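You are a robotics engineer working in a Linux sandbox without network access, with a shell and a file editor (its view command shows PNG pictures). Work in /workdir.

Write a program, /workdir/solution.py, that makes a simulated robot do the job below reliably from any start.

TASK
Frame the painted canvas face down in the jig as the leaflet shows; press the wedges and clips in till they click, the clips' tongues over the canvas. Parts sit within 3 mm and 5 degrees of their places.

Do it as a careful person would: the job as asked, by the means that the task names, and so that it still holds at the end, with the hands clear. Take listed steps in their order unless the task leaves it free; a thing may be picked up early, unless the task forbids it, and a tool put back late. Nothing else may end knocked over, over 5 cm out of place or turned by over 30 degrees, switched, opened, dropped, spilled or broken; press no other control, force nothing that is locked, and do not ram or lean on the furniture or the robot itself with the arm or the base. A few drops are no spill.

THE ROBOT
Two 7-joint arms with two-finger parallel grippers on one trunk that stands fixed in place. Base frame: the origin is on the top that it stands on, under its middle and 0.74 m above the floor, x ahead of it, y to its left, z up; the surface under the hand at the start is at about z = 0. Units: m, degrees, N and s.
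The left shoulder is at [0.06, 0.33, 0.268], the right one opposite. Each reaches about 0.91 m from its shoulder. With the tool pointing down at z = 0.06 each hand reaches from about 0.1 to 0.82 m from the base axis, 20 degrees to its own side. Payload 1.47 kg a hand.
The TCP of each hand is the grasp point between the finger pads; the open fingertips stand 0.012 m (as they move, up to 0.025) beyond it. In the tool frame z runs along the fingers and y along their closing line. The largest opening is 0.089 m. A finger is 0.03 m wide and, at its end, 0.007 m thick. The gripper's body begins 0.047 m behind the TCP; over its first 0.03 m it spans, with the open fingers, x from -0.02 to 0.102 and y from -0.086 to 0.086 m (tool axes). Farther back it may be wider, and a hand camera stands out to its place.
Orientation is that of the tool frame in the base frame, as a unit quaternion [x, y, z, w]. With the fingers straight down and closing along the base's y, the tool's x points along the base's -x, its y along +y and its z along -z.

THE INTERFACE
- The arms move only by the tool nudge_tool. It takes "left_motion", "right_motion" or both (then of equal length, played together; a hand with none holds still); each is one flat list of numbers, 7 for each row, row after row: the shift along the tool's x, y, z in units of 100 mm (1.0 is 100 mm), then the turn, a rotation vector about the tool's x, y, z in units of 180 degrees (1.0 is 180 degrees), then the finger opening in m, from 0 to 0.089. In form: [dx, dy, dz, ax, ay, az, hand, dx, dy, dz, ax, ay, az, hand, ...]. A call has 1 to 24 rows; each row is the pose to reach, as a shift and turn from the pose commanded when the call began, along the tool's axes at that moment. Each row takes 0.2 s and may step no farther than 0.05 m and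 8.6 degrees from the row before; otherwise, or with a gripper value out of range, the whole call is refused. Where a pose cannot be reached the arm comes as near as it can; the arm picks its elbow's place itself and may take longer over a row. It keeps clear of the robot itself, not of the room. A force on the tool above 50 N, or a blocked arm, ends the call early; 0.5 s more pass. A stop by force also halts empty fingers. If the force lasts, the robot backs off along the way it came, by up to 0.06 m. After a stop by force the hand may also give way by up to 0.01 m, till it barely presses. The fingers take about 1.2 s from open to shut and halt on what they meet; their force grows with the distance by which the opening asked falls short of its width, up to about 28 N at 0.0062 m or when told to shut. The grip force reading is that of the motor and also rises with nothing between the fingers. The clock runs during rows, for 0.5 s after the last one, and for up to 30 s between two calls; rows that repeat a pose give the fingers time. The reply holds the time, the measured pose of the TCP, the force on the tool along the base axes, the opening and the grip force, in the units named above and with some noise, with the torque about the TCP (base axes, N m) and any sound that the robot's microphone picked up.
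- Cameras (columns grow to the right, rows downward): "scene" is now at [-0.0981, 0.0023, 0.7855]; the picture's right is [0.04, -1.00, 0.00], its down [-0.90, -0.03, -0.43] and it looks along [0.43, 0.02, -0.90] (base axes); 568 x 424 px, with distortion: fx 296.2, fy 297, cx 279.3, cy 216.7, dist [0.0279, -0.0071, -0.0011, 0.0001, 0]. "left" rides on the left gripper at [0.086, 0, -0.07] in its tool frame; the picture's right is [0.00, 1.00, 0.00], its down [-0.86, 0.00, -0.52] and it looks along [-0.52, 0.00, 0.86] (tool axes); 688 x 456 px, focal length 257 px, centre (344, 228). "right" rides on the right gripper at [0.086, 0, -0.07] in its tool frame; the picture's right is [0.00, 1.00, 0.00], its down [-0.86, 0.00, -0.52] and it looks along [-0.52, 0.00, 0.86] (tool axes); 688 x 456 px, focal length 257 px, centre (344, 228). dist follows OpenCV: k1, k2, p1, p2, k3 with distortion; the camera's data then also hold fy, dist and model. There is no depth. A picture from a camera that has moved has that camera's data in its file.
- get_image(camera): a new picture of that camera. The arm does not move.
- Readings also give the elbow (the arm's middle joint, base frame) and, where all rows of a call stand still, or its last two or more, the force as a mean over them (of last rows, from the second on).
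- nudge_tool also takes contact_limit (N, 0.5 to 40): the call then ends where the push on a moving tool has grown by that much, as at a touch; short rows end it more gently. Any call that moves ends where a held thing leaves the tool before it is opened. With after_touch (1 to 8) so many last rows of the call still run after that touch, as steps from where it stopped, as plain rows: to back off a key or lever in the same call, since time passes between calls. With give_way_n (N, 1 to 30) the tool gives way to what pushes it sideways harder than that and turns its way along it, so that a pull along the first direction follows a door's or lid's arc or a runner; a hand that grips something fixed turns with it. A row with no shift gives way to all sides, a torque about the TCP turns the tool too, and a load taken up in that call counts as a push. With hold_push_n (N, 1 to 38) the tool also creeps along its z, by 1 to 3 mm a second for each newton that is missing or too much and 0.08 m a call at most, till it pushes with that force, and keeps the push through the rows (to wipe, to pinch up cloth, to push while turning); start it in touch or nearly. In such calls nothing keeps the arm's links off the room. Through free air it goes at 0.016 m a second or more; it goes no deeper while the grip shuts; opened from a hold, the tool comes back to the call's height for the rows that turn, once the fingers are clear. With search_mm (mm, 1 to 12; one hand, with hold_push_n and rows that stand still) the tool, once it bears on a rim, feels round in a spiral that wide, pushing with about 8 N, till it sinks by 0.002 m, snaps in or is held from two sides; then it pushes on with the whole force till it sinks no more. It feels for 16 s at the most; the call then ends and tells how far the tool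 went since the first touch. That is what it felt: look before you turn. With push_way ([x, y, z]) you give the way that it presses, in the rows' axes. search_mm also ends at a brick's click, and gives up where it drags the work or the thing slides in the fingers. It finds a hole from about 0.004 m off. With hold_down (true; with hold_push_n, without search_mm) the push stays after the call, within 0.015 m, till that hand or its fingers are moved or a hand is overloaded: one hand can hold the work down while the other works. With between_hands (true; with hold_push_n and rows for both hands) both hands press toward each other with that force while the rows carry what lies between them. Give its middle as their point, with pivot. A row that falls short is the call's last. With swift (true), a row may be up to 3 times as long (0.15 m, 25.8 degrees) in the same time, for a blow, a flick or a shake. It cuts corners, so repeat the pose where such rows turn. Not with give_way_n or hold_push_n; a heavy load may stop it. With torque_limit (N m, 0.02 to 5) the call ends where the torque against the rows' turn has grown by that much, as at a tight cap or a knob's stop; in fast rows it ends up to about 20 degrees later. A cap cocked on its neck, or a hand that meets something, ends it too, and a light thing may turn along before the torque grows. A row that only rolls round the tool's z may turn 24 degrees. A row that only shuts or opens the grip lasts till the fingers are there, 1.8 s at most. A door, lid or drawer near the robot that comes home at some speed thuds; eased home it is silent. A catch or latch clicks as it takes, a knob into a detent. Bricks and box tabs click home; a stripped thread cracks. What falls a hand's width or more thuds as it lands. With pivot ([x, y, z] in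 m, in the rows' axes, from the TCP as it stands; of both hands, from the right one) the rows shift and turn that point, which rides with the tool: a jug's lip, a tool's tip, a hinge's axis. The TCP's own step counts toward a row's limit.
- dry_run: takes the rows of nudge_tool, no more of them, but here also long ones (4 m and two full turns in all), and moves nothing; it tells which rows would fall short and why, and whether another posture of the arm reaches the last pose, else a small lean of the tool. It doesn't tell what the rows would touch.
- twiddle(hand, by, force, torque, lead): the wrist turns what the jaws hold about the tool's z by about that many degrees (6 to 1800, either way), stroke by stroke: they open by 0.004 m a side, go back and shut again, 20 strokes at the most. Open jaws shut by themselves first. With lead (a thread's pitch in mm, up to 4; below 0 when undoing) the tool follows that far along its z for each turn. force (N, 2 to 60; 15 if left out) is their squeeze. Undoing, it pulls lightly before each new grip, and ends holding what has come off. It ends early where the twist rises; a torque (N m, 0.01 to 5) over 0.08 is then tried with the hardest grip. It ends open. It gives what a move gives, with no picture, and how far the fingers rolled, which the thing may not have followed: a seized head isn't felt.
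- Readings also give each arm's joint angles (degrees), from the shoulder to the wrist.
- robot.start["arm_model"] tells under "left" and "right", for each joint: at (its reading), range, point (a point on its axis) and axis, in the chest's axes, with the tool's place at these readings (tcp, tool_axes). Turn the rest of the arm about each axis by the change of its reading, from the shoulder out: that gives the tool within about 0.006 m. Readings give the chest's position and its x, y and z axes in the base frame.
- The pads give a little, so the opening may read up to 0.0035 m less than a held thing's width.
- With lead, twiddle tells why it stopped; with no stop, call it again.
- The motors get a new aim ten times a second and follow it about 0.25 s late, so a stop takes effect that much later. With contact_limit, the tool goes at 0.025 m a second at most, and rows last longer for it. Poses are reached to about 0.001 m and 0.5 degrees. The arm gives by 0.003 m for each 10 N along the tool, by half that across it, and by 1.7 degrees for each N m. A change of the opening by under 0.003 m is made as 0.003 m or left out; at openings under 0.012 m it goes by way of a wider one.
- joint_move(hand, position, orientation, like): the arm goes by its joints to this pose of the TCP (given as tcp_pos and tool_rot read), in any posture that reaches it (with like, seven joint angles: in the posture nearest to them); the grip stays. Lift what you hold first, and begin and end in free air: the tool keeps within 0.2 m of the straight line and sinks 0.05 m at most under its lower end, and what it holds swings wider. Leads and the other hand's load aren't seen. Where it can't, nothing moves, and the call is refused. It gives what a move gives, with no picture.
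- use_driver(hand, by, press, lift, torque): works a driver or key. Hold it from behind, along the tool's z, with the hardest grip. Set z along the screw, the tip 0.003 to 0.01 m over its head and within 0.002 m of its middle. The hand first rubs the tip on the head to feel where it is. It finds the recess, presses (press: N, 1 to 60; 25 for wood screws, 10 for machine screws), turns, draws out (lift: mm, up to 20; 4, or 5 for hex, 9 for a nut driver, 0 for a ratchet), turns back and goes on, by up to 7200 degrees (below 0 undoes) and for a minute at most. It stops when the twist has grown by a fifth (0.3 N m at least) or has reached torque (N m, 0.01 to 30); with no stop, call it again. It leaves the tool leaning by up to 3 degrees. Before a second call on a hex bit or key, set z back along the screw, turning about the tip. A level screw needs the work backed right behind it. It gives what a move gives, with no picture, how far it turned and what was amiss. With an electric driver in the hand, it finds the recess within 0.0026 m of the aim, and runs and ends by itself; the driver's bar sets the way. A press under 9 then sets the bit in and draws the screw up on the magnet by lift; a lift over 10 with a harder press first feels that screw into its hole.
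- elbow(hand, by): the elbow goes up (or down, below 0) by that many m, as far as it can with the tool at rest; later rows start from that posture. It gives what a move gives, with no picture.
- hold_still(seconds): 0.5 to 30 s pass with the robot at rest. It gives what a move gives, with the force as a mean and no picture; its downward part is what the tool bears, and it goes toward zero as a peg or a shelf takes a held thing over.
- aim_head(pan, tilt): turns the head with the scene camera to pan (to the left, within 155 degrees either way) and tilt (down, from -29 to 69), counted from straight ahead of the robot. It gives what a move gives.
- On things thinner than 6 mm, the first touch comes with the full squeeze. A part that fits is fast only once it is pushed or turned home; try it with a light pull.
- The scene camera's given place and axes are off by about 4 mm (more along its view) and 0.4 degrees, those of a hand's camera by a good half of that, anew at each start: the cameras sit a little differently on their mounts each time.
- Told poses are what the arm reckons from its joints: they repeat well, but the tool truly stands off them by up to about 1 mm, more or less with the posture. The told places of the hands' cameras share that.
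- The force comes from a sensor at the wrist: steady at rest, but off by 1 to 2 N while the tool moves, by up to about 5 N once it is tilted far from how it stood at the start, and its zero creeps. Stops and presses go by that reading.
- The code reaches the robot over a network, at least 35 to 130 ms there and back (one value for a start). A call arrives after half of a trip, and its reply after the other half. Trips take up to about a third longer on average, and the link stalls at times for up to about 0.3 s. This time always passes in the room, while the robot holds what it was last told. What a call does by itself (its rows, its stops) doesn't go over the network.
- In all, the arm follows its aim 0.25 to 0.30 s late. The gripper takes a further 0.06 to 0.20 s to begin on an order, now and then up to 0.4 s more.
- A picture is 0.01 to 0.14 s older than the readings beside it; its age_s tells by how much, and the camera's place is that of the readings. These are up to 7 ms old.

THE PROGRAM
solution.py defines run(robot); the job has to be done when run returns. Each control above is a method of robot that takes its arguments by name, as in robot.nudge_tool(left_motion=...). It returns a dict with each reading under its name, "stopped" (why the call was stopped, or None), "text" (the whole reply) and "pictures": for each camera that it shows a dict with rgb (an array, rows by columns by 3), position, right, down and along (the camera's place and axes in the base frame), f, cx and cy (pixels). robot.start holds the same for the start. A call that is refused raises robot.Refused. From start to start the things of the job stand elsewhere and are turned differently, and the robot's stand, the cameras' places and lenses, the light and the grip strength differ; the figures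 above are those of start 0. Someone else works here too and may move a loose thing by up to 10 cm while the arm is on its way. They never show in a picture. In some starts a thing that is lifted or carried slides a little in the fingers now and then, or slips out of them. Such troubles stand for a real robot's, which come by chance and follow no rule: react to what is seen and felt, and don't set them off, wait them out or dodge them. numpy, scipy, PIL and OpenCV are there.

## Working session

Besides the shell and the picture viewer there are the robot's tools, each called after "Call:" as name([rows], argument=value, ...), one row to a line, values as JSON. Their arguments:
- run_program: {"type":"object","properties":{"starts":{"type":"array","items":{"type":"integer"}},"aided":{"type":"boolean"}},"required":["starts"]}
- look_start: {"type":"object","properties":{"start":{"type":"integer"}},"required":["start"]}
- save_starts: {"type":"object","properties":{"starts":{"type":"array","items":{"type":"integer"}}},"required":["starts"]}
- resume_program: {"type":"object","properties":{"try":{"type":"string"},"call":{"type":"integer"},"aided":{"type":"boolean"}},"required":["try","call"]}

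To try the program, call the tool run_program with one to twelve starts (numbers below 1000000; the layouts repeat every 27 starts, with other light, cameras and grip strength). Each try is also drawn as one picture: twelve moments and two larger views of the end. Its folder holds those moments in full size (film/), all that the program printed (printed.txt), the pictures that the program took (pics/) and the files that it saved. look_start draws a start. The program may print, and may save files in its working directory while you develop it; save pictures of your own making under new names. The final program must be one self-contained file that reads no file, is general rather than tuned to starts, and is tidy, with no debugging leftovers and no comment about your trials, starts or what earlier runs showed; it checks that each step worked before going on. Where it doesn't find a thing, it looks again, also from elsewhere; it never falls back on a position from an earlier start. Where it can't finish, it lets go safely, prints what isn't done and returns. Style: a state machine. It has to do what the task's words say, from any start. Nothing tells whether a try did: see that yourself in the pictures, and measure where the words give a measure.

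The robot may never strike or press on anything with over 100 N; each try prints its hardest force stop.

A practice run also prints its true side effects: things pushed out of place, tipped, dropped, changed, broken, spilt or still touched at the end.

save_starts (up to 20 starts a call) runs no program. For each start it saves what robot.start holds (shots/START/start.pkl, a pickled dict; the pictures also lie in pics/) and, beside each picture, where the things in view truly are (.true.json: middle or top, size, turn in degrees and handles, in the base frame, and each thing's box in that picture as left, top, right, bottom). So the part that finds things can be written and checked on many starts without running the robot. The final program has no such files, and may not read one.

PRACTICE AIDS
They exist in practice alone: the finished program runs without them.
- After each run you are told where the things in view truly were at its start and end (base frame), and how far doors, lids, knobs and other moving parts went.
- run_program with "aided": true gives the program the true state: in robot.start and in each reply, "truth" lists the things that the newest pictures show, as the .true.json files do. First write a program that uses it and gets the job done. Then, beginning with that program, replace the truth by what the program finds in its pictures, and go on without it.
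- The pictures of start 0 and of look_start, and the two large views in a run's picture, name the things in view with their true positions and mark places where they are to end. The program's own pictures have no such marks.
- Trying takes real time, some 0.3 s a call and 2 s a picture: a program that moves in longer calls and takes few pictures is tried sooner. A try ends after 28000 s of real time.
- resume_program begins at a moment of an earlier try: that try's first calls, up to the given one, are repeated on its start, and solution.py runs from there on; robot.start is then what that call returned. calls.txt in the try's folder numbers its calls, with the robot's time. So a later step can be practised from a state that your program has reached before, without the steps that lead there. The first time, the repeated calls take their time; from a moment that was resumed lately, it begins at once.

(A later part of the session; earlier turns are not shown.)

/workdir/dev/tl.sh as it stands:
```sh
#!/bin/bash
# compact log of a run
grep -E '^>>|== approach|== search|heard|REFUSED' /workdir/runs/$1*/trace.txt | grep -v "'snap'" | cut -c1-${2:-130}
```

```bash
cd /workdir/dev; ./tl.sh 020_start1 | tail -32; tail -12 ../runs/020_start1/trace.txt | cut -c1-150; echo; ./tl.sh 020_start2 | awk '!/gap moulding/ || ++c%6==1'; echo; ./tl.sh 020_start3
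```

```text
== approach @300 cpu33 clip [335. 320.  16.]->('clip', 2) left w16 cost0.5
>> held clip [-4.63 -0.01 -5.11 -0.   -0.03 -0.01] 0.67 err [-0.4  -0.8   1.95]
>> feel -4.4 [-0.1  0.2 -0.2]
>> gap clip ('clip', 2) 0 3.2 0.0 [-1.4  1.3  3.2]
>> sits clip [-0.36  0.03 -0.   -0.    0.    0.3 ] 0.4 0.94 1.0
>> touch 1.6
>> 24.0 -0.1 [-7.2  7.6 23.2] 1
== approach @324 cpu35 clip [338. 426.   8.]->('block', 0) left w36 cost5.4
>> held clip [-0.2   0.05  0.13 -0.01 -0.02 -0.  ] 0.76 err [-0.58 -0.14  1.34]
>> feel 5.2 [ 0.  -2.7 -0.1]
>> gap clip ('block', 0) 0 7.4 0.0 [ 0.6 -3.2  9.5]
>> held clip [-0.19  0.04  0.34  0.04 -0.02 -0.01] 0.86 err [-0.58 -0.14  1.34]
>> feel -0.1 [-0.5 -2.7  1. ]
>> gap clip ('block', 0) 1 7.5 0.0 [ 0.3 -2.7  1.5]
>> gap clip ('block', 0) 2 7.8 0.0 [-0.1 -2.4  0. ]
>> gap clip ('block', 0) 3 7.1 0.0 [-0.5 -3.   1.3]
>> gap clip ('block', 0) 4 7.3 0.0 [ 2.3 -3.   8.2]
>> held clip [-0.12 -0.02  0.04  0.04 -0.02 -0.  ] 0.88 err [-0.58 -0.14  1.34]
>> feel -0.2 [-0.3 -2.6  1.8]
>> gap clip ('block', 0) 5 7.6 0.0 [-0.1 -2.5  0.6]
>> gap clip ('block', 0) 6 7.7 0.0 [ 0.4 -3.9  8.9]
>> gap clip ('block', 0) 7 7.3 0.0 [ 0.1 -2.8  5.2]
>> gap clip ('block', 0) 8 7.4 0.0 [-0.6 -2.2 -0.2]
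>> held clip [-0.08 -0.02  0.04  0.04 -0.01 -0.01] 0.91 err [-0.58 -0.14  1.34]
>> feel 0.5 [-0.4 -2.3  0.3]
>> gap clip ('block', 0) 9 7.0 0.0 [-1.  -2.5  0.9]
>> gap clip ('block', 0) 10 6.6 0.0 [-0.1 -2.3  0. ]
>> gap clip ('block', 0) 11 6.5 0.0 [-1.  -3.7  6.8]
>> Trouble: the clip does not go into its seat
387 joint_move REFUSED it found no way there; nothing moved
>> Trouble: the left arm refused a move: it found no way there; nothing moved
>> Traceback (most recent call last):
  File "solution.py", line 1957, in run
    job.run(first)
    ~~~~~~~^^^^^^^
  File "solution.py", line 1490, in run
    state = state()
  File "solution.py", line 1947, in state
    return f()
  File "solution.py", line 1846, in recover
    self.let_go(move.arm, move.grip.width + ELBOW_ROOM)
    ~~~~~~~~~~~^^^^^^^^^^^^^^^^^^^^^^^^^^^^^^^^^^^^^^^^
TypeError: Job.let_go() takes 0 positional arguments but 2 were given


== approach @46 cpu13 moulding [ 371. -390.    9.]->('moulding', 2) right w30 cost0.1
>> held moulding [ 0.07 -0.   -0.53 -0.   -0.38 -0.  ] 0.6 err [-0.33 -0.4   0.24]
>> gap moulding ('moulding', 2) 0 -0.6 0.0 [ 0.1 -0.2  1.4]
>> sits moulding [-0.07 -0.41  1.91 -1.92  1.06  0.17] 4.0 0.69 1.0
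>> Trouble: the moulding does not sit in its place
== approach @63 cpu15 moulding [315. 158.   9.]->('moulding', 1) right w30 cost0.1
>> held moulding [-0.59  0.   -1.15  0.   -0.06 -0.  ] 0.64 err [-0.65 -0.16  0.06]
>> sits moulding [ 0.48 -0.03  0.73 -0.01 -0.78  0.13] 2.3 0.58 1.0
== approach @79 cpu17 moulding [ 284. -283.    9.]->('moulding', 0) left w30 cost0.1
>> held moulding [-0.05  0.   -0.45  0.   -0.03 -0.  ] 0.81 err [0.   0.   0.14]
>> sits moulding [-0.02 -0.11  0.23 -0.47 -0.14  0.05] 0.5 0.76 1.0
== approach @97 cpu18 moulding [252.  85.   9.]->('moulding', 2) right w30 cost0.0
>> held moulding [-0.95 -0.   -1.86 -0.    0.25 -0.  ] 0.65 err [-0.72 -0.27  0.2 ]
>> held moulding [-0.09 -0.    0.24 -0.    0.26 -0.  ] 0.64 err [-0.32 -0.29 -0.11]
>> gap moulding ('moulding', 2) 3 16.0 0.0 [-0.7 -0.4  0.6]
>> held moulding [-0.08 -0.   -0.03 -0.    0.39 -0.  ] 0.64 err [-0.07 -0.63 -0.48]
>> held moulding [-0.03 -0.    0.17 -0.    0.28 -0.  ] 0.64 err [ 0.14 -0.64 -0.41]
>> gap moulding ('moulding', 2) 9 16.1 0.0 [-0.3 -0.3  0.5]
>> Trouble: the moulding does not go into its seat
>> held moulding [ 0.04 -0.   -0.23 -0.    0.5  -0.  ] 0.66 err [ 0.3  -0.71 -0.52]
>> put True [ 0.32 -0.83  0.   -0.    0.   -0.23] 0.73
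== approach @180 cpu22 moulding [252.  86.   9.]->('moulding', 2) left w30 cost0.0
>> held moulding [ 0.2  -0.   -0.24 -0.   -0.02 -0.  ] 0.83 err [-0.84 -0.31 -0.14]
>> held moulding [ 0.   -0.   -0.04 -0.    0.03 -0.  ] 0.83 err [-0.22 -0.27 -0.1 ]
>> gap moulding ('moulding', 2) 3 16.4 0.0 [-0.6 -0.5  0.9]
>> held moulding [ 0.04 -0.    0.09 -0.   -0.01  0.  ] 0.83 err [ 0.23 -0.22  0.04]
>> held moulding [ 0.02 -0.    0.08 -0.   -0.02  0.  ] 0.83 err [ 0.44 -0.29 -0.  ]
>> gap moulding ('moulding', 2) 9 16.7 0.0 [-0.5 -0.1  1. ]
>> Trouble: the moulding does not go into its seat
>> held moulding [-0.04 -0.    0.18 -0.    0.11  0.  ] 0.83 err [ 0.39 -0.39 -0.23]
>> put True [-0.14 -0.04  0.   -0.    0.    0.03] 0.74
== approach @263 cpu24 moulding [253.  86.   9.]->('moulding', 2) left w30 cost0.0
>> held moulding [ 0.05 -0.   -0.43 -0.   -0.13  0.  ] 0.81 err [ 0.39 -0.39 -0.23]
>> held moulding [-0.03 -0.    0.06 -0.    0.06  0.  ] 0.83 err [ 0.42 -0.1  -0.2 ]
>> gap moulding ('moulding', 2) 3 16.4 0.0 [-0.7  0.   1. ]
>> held moulding [ 0.02 -0.    0.06 -0.   -0.05  0.  ] 0.84 err [ 0.42 -0.15  0.05]
>> held moulding [ 0.03  0.    0.21  0.   -0.11  0.  ] 0.81 err [-0.24  0.32 -0.2 ]
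>> gap moulding ('moulding', 2) 9 16.8 0.0 [-0.8  0.1  1.3]
>> Trouble: the moulding does not go into its seat
>> held moulding [-0.02 -0.    0.   -0.    0.15  0.  ] 0.82 err [ 0.06  0.05 -0.05]
>> put True [-0.2  -0.13  0.   -0.   -0.   -0.19] 0.72
== approach @343 cpu25 moulding [253.  86.   9.]->('moulding', 3) left w30 cost0.2
>> held moulding [ 0.24  0.   -0.41  0.   -0.07  0.  ] 0.84 err [ 0.06  0.05 -0.05]
>> sits moulding [ 0.11 -0.37  0.21 -1.42 -0.31 -0.04] 1.1 0.69 1.0
== search @359 cpu26
== search @361 cpu26
== search @363 cpu26
== search @365 cpu27
== search @369 cpu28
== search @371 cpu29
== search @373 cpu29
== search @375 cpu29
== search @377 cpu30
== search @379 cpu32
== search @381 cpu32
== search @383 cpu32
== search @383 cpu32
== search @383 cpu32
== search @385 cpu33
== search @387 cpu33
== search @389 cpu33
== search @391 cpu34
== search @393 cpu35
== search @395 cpu35
== search @397 cpu35
== search @399 cpu35
400 joint_move REFUSED it found no way there; nothing moved
>> Trouble: the right arm refused a move: it found no way there; nothing moved

== approach @45 cpu9 moulding [222. -74.   9.]->('moulding', 1) right w30 cost0.2
>> held moulding [-0.12 -0.   -0.64 -0.   -0.02  0.  ] 0.73 err [0.26 0.01 0.14]
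>> gap moulding ('moulding', 1) 0 -0.4 0.0 [ 0.3 -0.3  0.8]
>> sits moulding [-0.09 -0.16  0.31 -0.68 -0.19  0.08] 0.7 0.75 1.0
== approach @61 cpu11 moulding [297. 405.   9.]->('moulding', 0) left w30 cost1.3
>> Trouble: the fingers met something above the moulding
== approach @69 cpu11 moulding [235.  16.   9.]->('moulding', 0) left w30 cost0.0
>> held moulding [ 0.02 -0.   -0.12 -0.   -0.13  0.  ] 0.8 err [ 0.    0.   -0.06]
>> gap moulding ('moulding', 0) 0 0.2 0.0 [0.8 0.3 2.1]
>> sits moulding [ 0.27 -0.11  0.66 -0.19 -0.44 -0.07] 1.5 0.7 1.0
== approach @85 cpu13 moulding [273. 478.   9.]->('moulding', 2) left w30 cost1.8
>> held moulding [ 0.28  0.   -0.86  0.   -0.19  0.  ] 0.71 err [-0.05 -0.05 -0.09]
>> gap moulding ('moulding', 2) 0 -1.1 0.0 [-0.1  0.2  0.4]
>> sits moulding [-1.   -0.31  1.61 -1.55  0.57  0.34] 3.0 0.74 0.99
>> Trouble: the moulding does not sit in its place
== approach @102 cpu17 moulding [306. 289.  22.]->('moulding', 2) right w30 cost0.0
>> held moulding [ 0.49 -0.   -1.09 -0.   -1.02  0.  ] 0.68 err [-0.13  0.02  0.21]
>> gap moulding ('moulding', 2) 0 4.8 0.0 [ 0.  -0.9 -0.7]
>> held moulding [-0.01 -0.   -0.01 -0.    0.15  0.  ] 0.7 err [-0.29  0.84  0.2 ]
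>> gap moulding ('moulding', 2) 1 0.6 0.0 [ 0.1 -0.6  1.8]
>> sits moulding [ 0.33 -0.33  0.7  -1.62 -0.5  -0.07] 1.7 0.75 1.0
== search @126 cpu20
== approach @129 cpu23 moulding [213. 416.   9.]->[ 547. -293.] left w30 cost7.1
>> held moulding [-0.28 -0.    0.02 -0.   -0.11  0.  ] 0.82 err [ 0.45 -0.52  0.02]
>> put True [ 0.19 -0.3   0.   -0.   -0.    0.13] 0.91
== approach @145 cpu31 moulding [ 560. -280.    9.]->('moulding', 3) right w30 cost0.7
>> held moulding [ 0.22 -0.   -0.26 -0.    0.35  0.  ] 0.67 err [-0.06 -0.05 -0.35]
>> gap moulding ('moulding', 3) 0 -0.0 0.0 [ 0.5  0.3 -0.1]
>> sits moulding [ 0.04 -0.1   0.26 -0.98 -0.32 -0.03] 0.9 0.75 1.0
== approach @163 cpu33 wedge [457. 297.   7.]->('wedge', 0) left w12 cost1.0
>> held wedge [ 2.95 -0.01 -3.    0.    0.06 -0.  ] 0.76 err [ 0.45 -0.52  0.02]
>> feel -3.8 [-0.3  0.7  0.5]
>> gap wedge ('wedge', 0) 0 1.9 2.2 [-0.6  0.4  1. ]
>> touch 0.3
>> 24.0 -1.0 [-8.2  5.9 25.2] 1
== approach @186 cpu35 wedge [445. 403.   7.]->('wedge', 1) left w12 cost1.0
>> held wedge [-3.15  0.02 -3.77 -0.   -0.02  0.  ] 0.74 err [ 0.25 -0.95  0.63]
>> feel -3.3 [-0.2  0.6  0.6]
>> gap wedge ('wedge', 1) 0 1.4 2.2 [-0.1  0.4  0.2]
>> touch 1.0
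>> 24.0 -0.6 [-8.6  2.3 23.4] 1
== approach @207 cpu36 wedge [186. 569.   7.]->('wedge', 3) left w12 cost1.7
>> held wedge [-3.83 -0.01 -4.01 -0.    0.01 -0.  ] 0.66 err [ 0.73 -0.22  0.16]
>> feel -3.6 [0.  0.4 0.4]
>> gap wedge ('wedge', 3) 0 1.5 2.2 [-0.2  0.6  0.4]
>> touch 1.5
>> 24.0 -0.1 [-6.   6.8 22.9] 1
== approach @228 cpu37 wedge [173. 647.   8.]->('wedge', 2) left w22 cost6.3
>> held wedge [ 0.02  0.62  0.27  0.   -0.    0.  ] 0.68 err [ 0.57 -0.57 -0.45]
>> feel 0.2 [ 0.1  0.3 -0.1]
>> gap wedge ('wedge', 2) 0 4.6 4.8 [-0.8  0.2  2.3]
>> Trouble: no arm gets there
>> Trouble: no arm gets there
>> Trouble: no arm gets there
```

```bash
cd /workdir; ls; wc -l src/*.py; cat src/a_geom.py src/b_shapes.py
```

```text
dev
pics
runs
shots
solution.py
src
src_v1
start0
   211 src/a_geom.py
   134 src/b_shapes.py
   248 src/c_vision.py
   142 src/d_arm.py
   426 src/e_scene.py
   291 src/f_plan.py
   421 src/g_job.py
     5 src/h_run.py
    84 src/t_log.py
    37 src/t_survey.py
     1 src/t_x.py
    26 src/t_y.py
  2026 total
"""Frame the painted canvas face down in the jig: mouldings, wedges, canvas, clips.

Lengths are in mm, angles in degrees unless noted, and poses are 4x4 matrices in the base frame.
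Everything is found with the two hand cameras, by fitting the edges of solid models to their
pictures. The job itself is the state machine in the class Job, at the end of the file.
"""
import contextlib
import heapq
import itertools
import math
from dataclasses import dataclass

import cv2
import numpy as np
from numpy.lib.stride_tricks import sliding_window_view
from scipy.spatial import ConvexHull
from scipy.spatial.transform import Rotation

X, Y, Z = np.eye(3)


class Trouble(Exception):
    """A step did not go as planned; the job lets go, looks again and tries anew."""


# ------------------------------------------------------------------ rigid motions

def make_pose(rotation, position):
    pose = np.eye(4)
    pose[:3, :3], pose[:3, 3] = rotation, position
    return pose


def shift(x=0.0, y=0.0, z=0.0):
    return make_pose(np.eye(3), (x, y, z))


def turn(axis, degrees):
    return twist(np.r_[0.0, 0.0, 0.0, np.asarray(axis, float) * math.radians(degrees)])


def twist(six):
    """The pose given by a shift and a rotation vector in radians."""
    return make_pose(cv2.Rodrigues(np.array(six[3:], float))[0], six[:3])


def untwist(pose):
    return np.r_[pose[:3, 3], Rotation.from_matrix(pose[:3, :3]).as_rotvec()]


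def inverse(pose):
    return make_pose(pose[:3, :3].T, -pose[:3, :3].T @ pose[:3, 3])


def apply(pose, points):
    return np.asarray(points, float) @ pose[:3, :3].T + pose[:3, 3]


def apply_many(poses, points):
    return points @ poses[:, :3, :3].transpose(0, 2, 1) + poses[:, None, :3, 3]


def unit(vectors):
    return vectors / np.maximum(np.linalg.norm(vectors, axis=-1, keepdims=True), 1e-12)


def align(source, target):
    """The shortest turn that takes one unit vector to another."""
    axis = np.cross(source, target)
    if np.linalg.norm(axis) < 1e-9:
        axis = np.cross(source, Y if abs(source[1]) < 0.9 else X)
    return turn(unit(axis), math.degrees(math.acos(np.clip(source @ target, -1.0, 1.0))))


def mean_pose(poses):
    """The mean of poses that lie close together."""
    return poses[0] @ twist(np.mean([untwist(inverse(poses[0]) @ pose) for pose in poses], axis=0))


def apart(first, second):
    """The distance and the angle between two poses."""
    gap = untwist(inverse(first) @ second)
    return np.linalg.norm(gap[:3]), math.degrees(np.linalg.norm(gap[3:]))


# ------------------------------------------------------------------ convex solids

def prism(outline, bottom, top, top_outline=None):
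    top_outline = outline if top_outline is None else top_outline
    return np.array([(*p, bottom) for p in outline] + [(*p, top) for p in top_outline], float)


def box(*ranges):
    """Every combination of the given coordinates."""
    return np.stack(np.meshgrid(*ranges, indexing='ij'), axis=-1).reshape(-1, len(ranges)).astype(float)


def circle(radius, x=0.0, y=0.0, sides=12):
    angles = (np.arange(sides) + 0.5) * 2 * np.pi / sides
    return np.c_[x + radius * np.cos(angles), y + radius * np.sin(angles)]


def loop(outline, z):
    """The segments of a closed level line."""
    corners = np.c_[np.asarray(outline, float), np.full(len(outline), z)]
    return list(zip(corners, np.roll(corners, -1, axis=0)))


class Solids:
    """Convex solids, kept as one list of bounding planes and the place where each solid begins."""

    def __init__(self, faces):
        self.faces = list(faces)
        self.planes = np.concatenate(self.faces)
        self.starts = np.cumsum([0] + [len(planes) for planes in self.faces[:-1]])

    @classmethod
    def around(cls, corner_sets):
        return cls(np.unique(ConvexHull(c).equations.round(6) + 0.0, axis=0) for c in corner_sets)

    @classmethod
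    def joined(cls, groups):
        return cls(planes for group in groups for planes in group.faces)

    def moved(self, pose):
        back = inverse(pose)
        return Solids(planes @ back for planes in self.faces)

    def distance(self, points):
        """A lower bound for each point's distance from the solids, negative inside them."""
        heights = self.planes[:, :3] @ points.reshape(-1, 3).T + self.planes[:, 3:]
        return np.maximum.reduceat(heights, self.starts).min(axis=0).reshape(points.shape[:-1])

    def hide(self, points, eye, skin=0.03):
        """Whether a solid, shrunk by skin, lies between each point and the eye."""
        depth = -(self.planes[:, :3] @ points.T + self.planes[:, 3:] + skin)
        slope = self.planes[:, :3] @ (eye - points).T
        share = depth / np.where(np.abs(slope) < 1e-9, 1e-9, slope)
        enter = np.maximum.reduceat(np.where(slope <= -1e-9, share, 0.0), self.starts)
        leave = np.minimum.reduceat(np.where(slope > -1e-9, share, 1.0), self.starts)
        return (np.minimum(leave, 1.0) > np.maximum(enter, 0.0)).any(axis=0)


class Shape:
    """A union of convex solids with sample points along its edges and over its faces."""

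    def __init__(self, corner_sets, step, lines=(), coarse=None):
        self.corner_sets = [np.asarray(corners, float) for corners in corner_sets]
        self.corners, self.step, self.lines = np.concatenate(self.corner_sets), step, lines
        self.middle = (self.corners.min(axis=0) + self.corners.max(axis=0)) / 2
        self.radius = np.linalg.norm(self.corners - self.middle, axis=1).max()
        self.solids = Solids.around(self.corner_sets)
        self.coarse = self.solids if coarse is None else Solids.around(coarse)
        hulls = [ConvexHull(corners) for corners in self.corner_sets]
        self._sample_edges(hulls, lines, step)
        self._sample_faces(hulls, 1.5 * step)

    def squeezed(self, pose, share):
        """This shape at a pose, squeezed along y to a share of its width."""
        corner_sets, lines = ([apply(pose, points) * (1, share, 1) for points in group]
                              for group in (self.corner_sets, self.lines))
        return Shape(corner_sets, self.step, lines)

    def edges_seen(self, eye, every=1):
        """The edge points that an eye sees, and which of them lie where the surface turns away."""
        facing = (self.sides[:, ::every] * (eye - self.points[::every])).sum(axis=2) > 0
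        outline = facing[0] != facing[1]
        seen = outline | ~self.rounded[::every]
        seen[seen] = ~self.solids.hide(self.points[::every][seen], eye)
        return np.flatnonzero(seen) * every, outline[seen]

    def _sample_edges(self, hulls, lines, step):
        edges = [(a, b, np.zeros(3), np.zeros(3)) for a, b in lines]
        for hull in hulls:
            normals = hull.equations[:, :3]
            for i, neighbours in enumerate(hull.neighbors):
                for j in neighbours:
                    if j > i and normals[i] @ normals[j] < 0.9999:
                        a, b = hull.points[np.intersect1d(hull.simplices[i], hull.simplices[j])]
                        edges.append((a, b, normals[i], normals[j]))
        rows = []
        for a, b, first, second in edges:
            length = np.linalg.norm(b - a)
            count = max(int(length / step), int(length > 0.7))
            rows += [(a + (b - a) * (k + 0.5) / count, (b - a) / length, first, second)
                     for k in range(count)]
        points, tangents, first, second = np.array(rows).transpose(1, 0, 2)
        # Where solids only join, exactly half or all of a small ring around the edge is inside.
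        u = unit(np.cross(tangents, (0.31, 0.53, 0.79)))
        v = np.cross(tangents, u)
        ring = np.array([points + 0.1 * (c * u + s * v) for c, s in circle(1.0, sides=36)])
        inside = (self.solids.distance(ring) < 0).sum(axis=0)
        real = ((np.abs(inside - 18) > 1) & (inside < 35)) | ~first.any(axis=1)
        self.points, self.tangents = points[real], tangents[real]
        self.sides = np.stack([first[real], second[real]])
        self.rounded = (self.sides[0] * self.sides[1]).sum(axis=1) > 0.8

    def _sample_faces(self, hulls, step):
        random = np.random.default_rng(0)
        points, normals = [], []
        for hull in hulls:
            for triangle, plane in zip(hull.points[hull.simplices], hull.equations):
                area = np.linalg.norm(np.cross(*(triangle[1:] - triangle[0]))) / 2
                count = int(area / step ** 2 + random.random())
                points.append(random.dirichlet(np.ones(3), count) @ triangle)
                normals.append(np.tile(plane[:3], (count, 1)))
        points, normals = np.concatenate(points), np.concatenate(normals)
        outside = self.solids.distance(points + 0.1 * normals) > 0
        self.skin, self.skin_normals = points[outside], normals[outside]


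# ------------------------------------------------------------------ the things of the job

PLATE_TOP, STOP_TOP = 12.0, 19.1
FRAME_HALF, BACK_WIDTH, BACK_TOP, LIP_TOP = 107.0, 30.0, 17.25, 7.0
POCKET_ALONG, POCKET_FLOOR, HOLE_INSET = 25.5, 7.3, 15.0
WEDGE_HEIGHT, PIN_LENGTH, CLIP_TOP = 15.0, 8.0, 12.0
CANVAS_HALF, CANVAS_OPENING, CANVAS_DEPTH, PAD_TOP = 75.6, 42.5, 17.0, 4.0
BLOCK_TOP, BLOCK_HOLES = 14.0, (-77.5, -26.0, 26.0, 77.5)
QUARTERS = [turn(Z, 90 * k) for k in range(4)]


def jig_shape():
    """A plate with two stops on each side; the origin is under its middle."""
    plate = box((-123.6, 123.6), (-123.6, 123.6), (0, PLATE_TOP))
    section = [(107.4, PLATE_TOP), (120.5, PLATE_TOP), (120.5, STOP_TOP), (109, STOP_TOP), (107.4, 16.3)]
    stops = [apply(quarter, [(x, side * y, z) for x, z in section for y in (50, 99.7)])
             for quarter in QUARTERS for side in (-1, 1)]
    return Shape([plate] + stops, 4.0)


def moulding_shape():
    """Back up and rebate toward +y; the origin is under the middle of the outer edge."""
    def mitred(width):
        return [(s * (FRAME_HALF - y), y) for s in (-1, 1) for y in (0, width)]

    def from_corner(along, deep):
        return np.array([FRAME_HALF - (along + deep) / 2 ** 0.5, (along - deep) / 2 ** 0.5])

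    near_neck, far_neck = (from_corner(POCKET_ALONG + s * 3.25, 0) for s in (-1, 1))
    near_end, far_end = (from_corner(POCKET_ALONG + s * 6.2, 11.25) for s in (-1, 1))
    foot, inner, mirror = np.array([near_end[0], 0]), mitred(BACK_WIDTH)[3], np.array([-1, 1])
    tip = np.array([(FRAME_HALF, 0), near_neck, near_end, foot])
    bands = [np.array([foot, near_end, far_end]), np.array([far_end, far_neck, inner])]
    tops = [tip, tip * mirror] + [np.r_[band, band * mirror] for band in bands]
    lower = [prism(mitred(37), 0, LIP_TOP), prism(mitred(BACK_WIDTH), LIP_TOP, POCKET_FLOOR)]
    return Shape(lower + [prism(top, POCKET_FLOOR, BACK_TOP) for top in tops], 2.0,
                 lines=loop(circle(3.3, 0, HOLE_INSET, 16), BACK_TOP),
                 coarse=[lower[0], prism(mitred(BACK_WIDTH), LIP_TOP, BACK_TOP)])


def wedge_shape():
    """A bow tie along x with a bevelled foot; the origin is under its waist."""
    outline = np.array([(0, -2.9), (0, 2.9), (10.85, -5.8), (10.85, 5.8)])
    foot = np.array([(0, -1.9), (0, 1.9), (9.8, -4.5), (9.8, 4.5)])
    half = np.r_[prism(outline, 2.7, WEDGE_HEIGHT), np.c_[foot, np.zeros(4)]]
    halves = [half, half * (-1, 1, 1)]
    return Shape(halves, 1.0, coarse=[np.concatenate(halves)])


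def canvas_shape():
    """Face down; the origin is in the middle of the painted face."""
    outer, inner = CANVAS_HALF, CANVAS_OPENING
    bar = prism([(outer, -outer), (outer, outer), (inner, inner), (inner, -inner)], 4.5, CANVAS_DEPTH)
    return Shape([box((-outer, outer), (-outer, outer), (0, 4.5))] + [apply(q, bar) for q in QUARTERS],
                 3.0, lines=loop(circle(50.3 * 2 ** 0.5, sides=4), CANVAS_DEPTH))


def clip_shape():
    """Tongue along +x and pin down; the origin is at the root of the pin."""
    body, tongue = box((-8, 8), (-8, 8), (0, CLIP_TOP)), box((8, 28), (-8, 8), (7.5, 10.4))
    pin = np.r_[prism(circle(2.3), -6, 0), prism(circle(1.0), -PIN_LENGTH, -6)]
    return Shape([body, tongue, pin], 1.0, coarse=[body, tongue, box((-2, 2), (-2, 2), (-PIN_LENGTH, 0))])


def block_shape():
    """A bar along x with four holes that hold clips upright."""
    holes = [line for x in BLOCK_HOLES for line in loop(circle(3.8, x, sides=16), BLOCK_TOP)]
    return Shape([box((-99.4, 99.4), (-19.5, 19.5), (0, BLOCK_TOP))], 3.0, lines=holes)


def leaflet_shape():
    """A board that leans back toward +x on a prop; the origin is in the middle of its foot."""
    board = [(x + thick, y, z) for x, z in ((0, 0), (147, 264)) for y in (-211, 211) for thick in (0, 3)]
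    return Shape([board], 10.0, coarse=[board + [(200, y, 0) for y in (-211, 211)]])


SHAPES = {'jig': jig_shape(), 'moulding': moulding_shape(), 'wedge': wedge_shape(),
          'canvas': canvas_shape(), 'clip': clip_shape(), 'block': block_shape(),
          'leaflet': leaflet_shape(), 'pad': Shape([box((-87.5, 87.5), (-87.5, 87.5), (0, PAD_TOP))], 6.0)}
SYMMETRIES = {'jig': QUARTERS, 'canvas': QUARTERS, 'pad': QUARTERS,
              'wedge': QUARTERS[::2], 'block': QUARTERS[::2]}


def likenesses(kind, pose):
    """All poses in which a thing of this kind looks the same as in the given one."""
    return [pose @ symmetry for symmetry in SYMMETRIES.get(kind, QUARTERS[:1])]


def nearest_likeness(kind, pose, reference):
    return max(likenesses(kind, pose), key=lambda p: np.trace(p[:3, :3].T @ reference[:3, :3]))


# ------------------------------------------------------------------ the hand, in the tool frame

WIDEST, FINGER_HALF, FINGER_THICK, PAD_LENGTH = 89.0, 15.0, 7.3, 37.0


def tip_reach(opening):
    """How far the fingertips stand beyond the TCP; the fingers swing on parallel links."""
    return math.sqrt(55.0 ** 2 - (opening / 2 - 9.0) ** 2) - 30.0


def finger_corners(opening):
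    """The tip, pad, knuckle and links of both fingers, each as the corners of a convex solid."""
    gap, tip, wide = opening / 2, tip_reach(opening), (-FINGER_HALF, FINGER_HALF)
    pieces = [box(wide, (gap, gap + FINGER_THICK), (tip - 18, tip)),
              box(wide, (gap, gap + 12), (tip - PAD_LENGTH, tip - 17)),
              box((-12, 12), (gap + 2, gap + 17), (tip - 50, tip - PAD_LENGTH)),
              np.r_[box((-12, 12), (gap + 2, gap + 17), (tip - 48,)),
                    box((-12, 12), (12, 62 + gap / 4), (-53, -70))]]
    return [piece * (1, side, 1) for piece in pieces for side in (-1, 1)]


def grid_over(corners, step):
    """Points over the faces of the box that holds these corners."""
    low, high = corners.min(axis=0), corners.max(axis=0)
    points = box(*[np.linspace(a, b, int((b - a) / step) + 2) for a, b in zip(low, high)])
    return points[((points == low) | (points == high)).any(axis=1)]


HAND_BODY = np.concatenate([grid_over(box((-20, 102), (-48, 48), (-77, -47)), 25),
                            grid_over(box((-38, 104), (-48, 48), (-150, -77)), 35),
                            grid_over(box((-38, 38), (-66, 66), (-140, -77)), 35)])


def hand_points(opening, step):
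    """Points over the whole hand, at most step apart on the fingertips."""
    pieces = finger_corners(opening)
    links = [piece[:4] + share * (piece[4::2] - piece[:4]) for piece in pieces[6:] for share in (0.5, 1)]
    return np.concatenate([grid_over(piece, step) for piece in pieces[:2]]
                          + [grid_over(piece, 2.5 * step) for piece in pieces[2:6]]
                          + pieces[6:] + links + [HAND_BODY])
```

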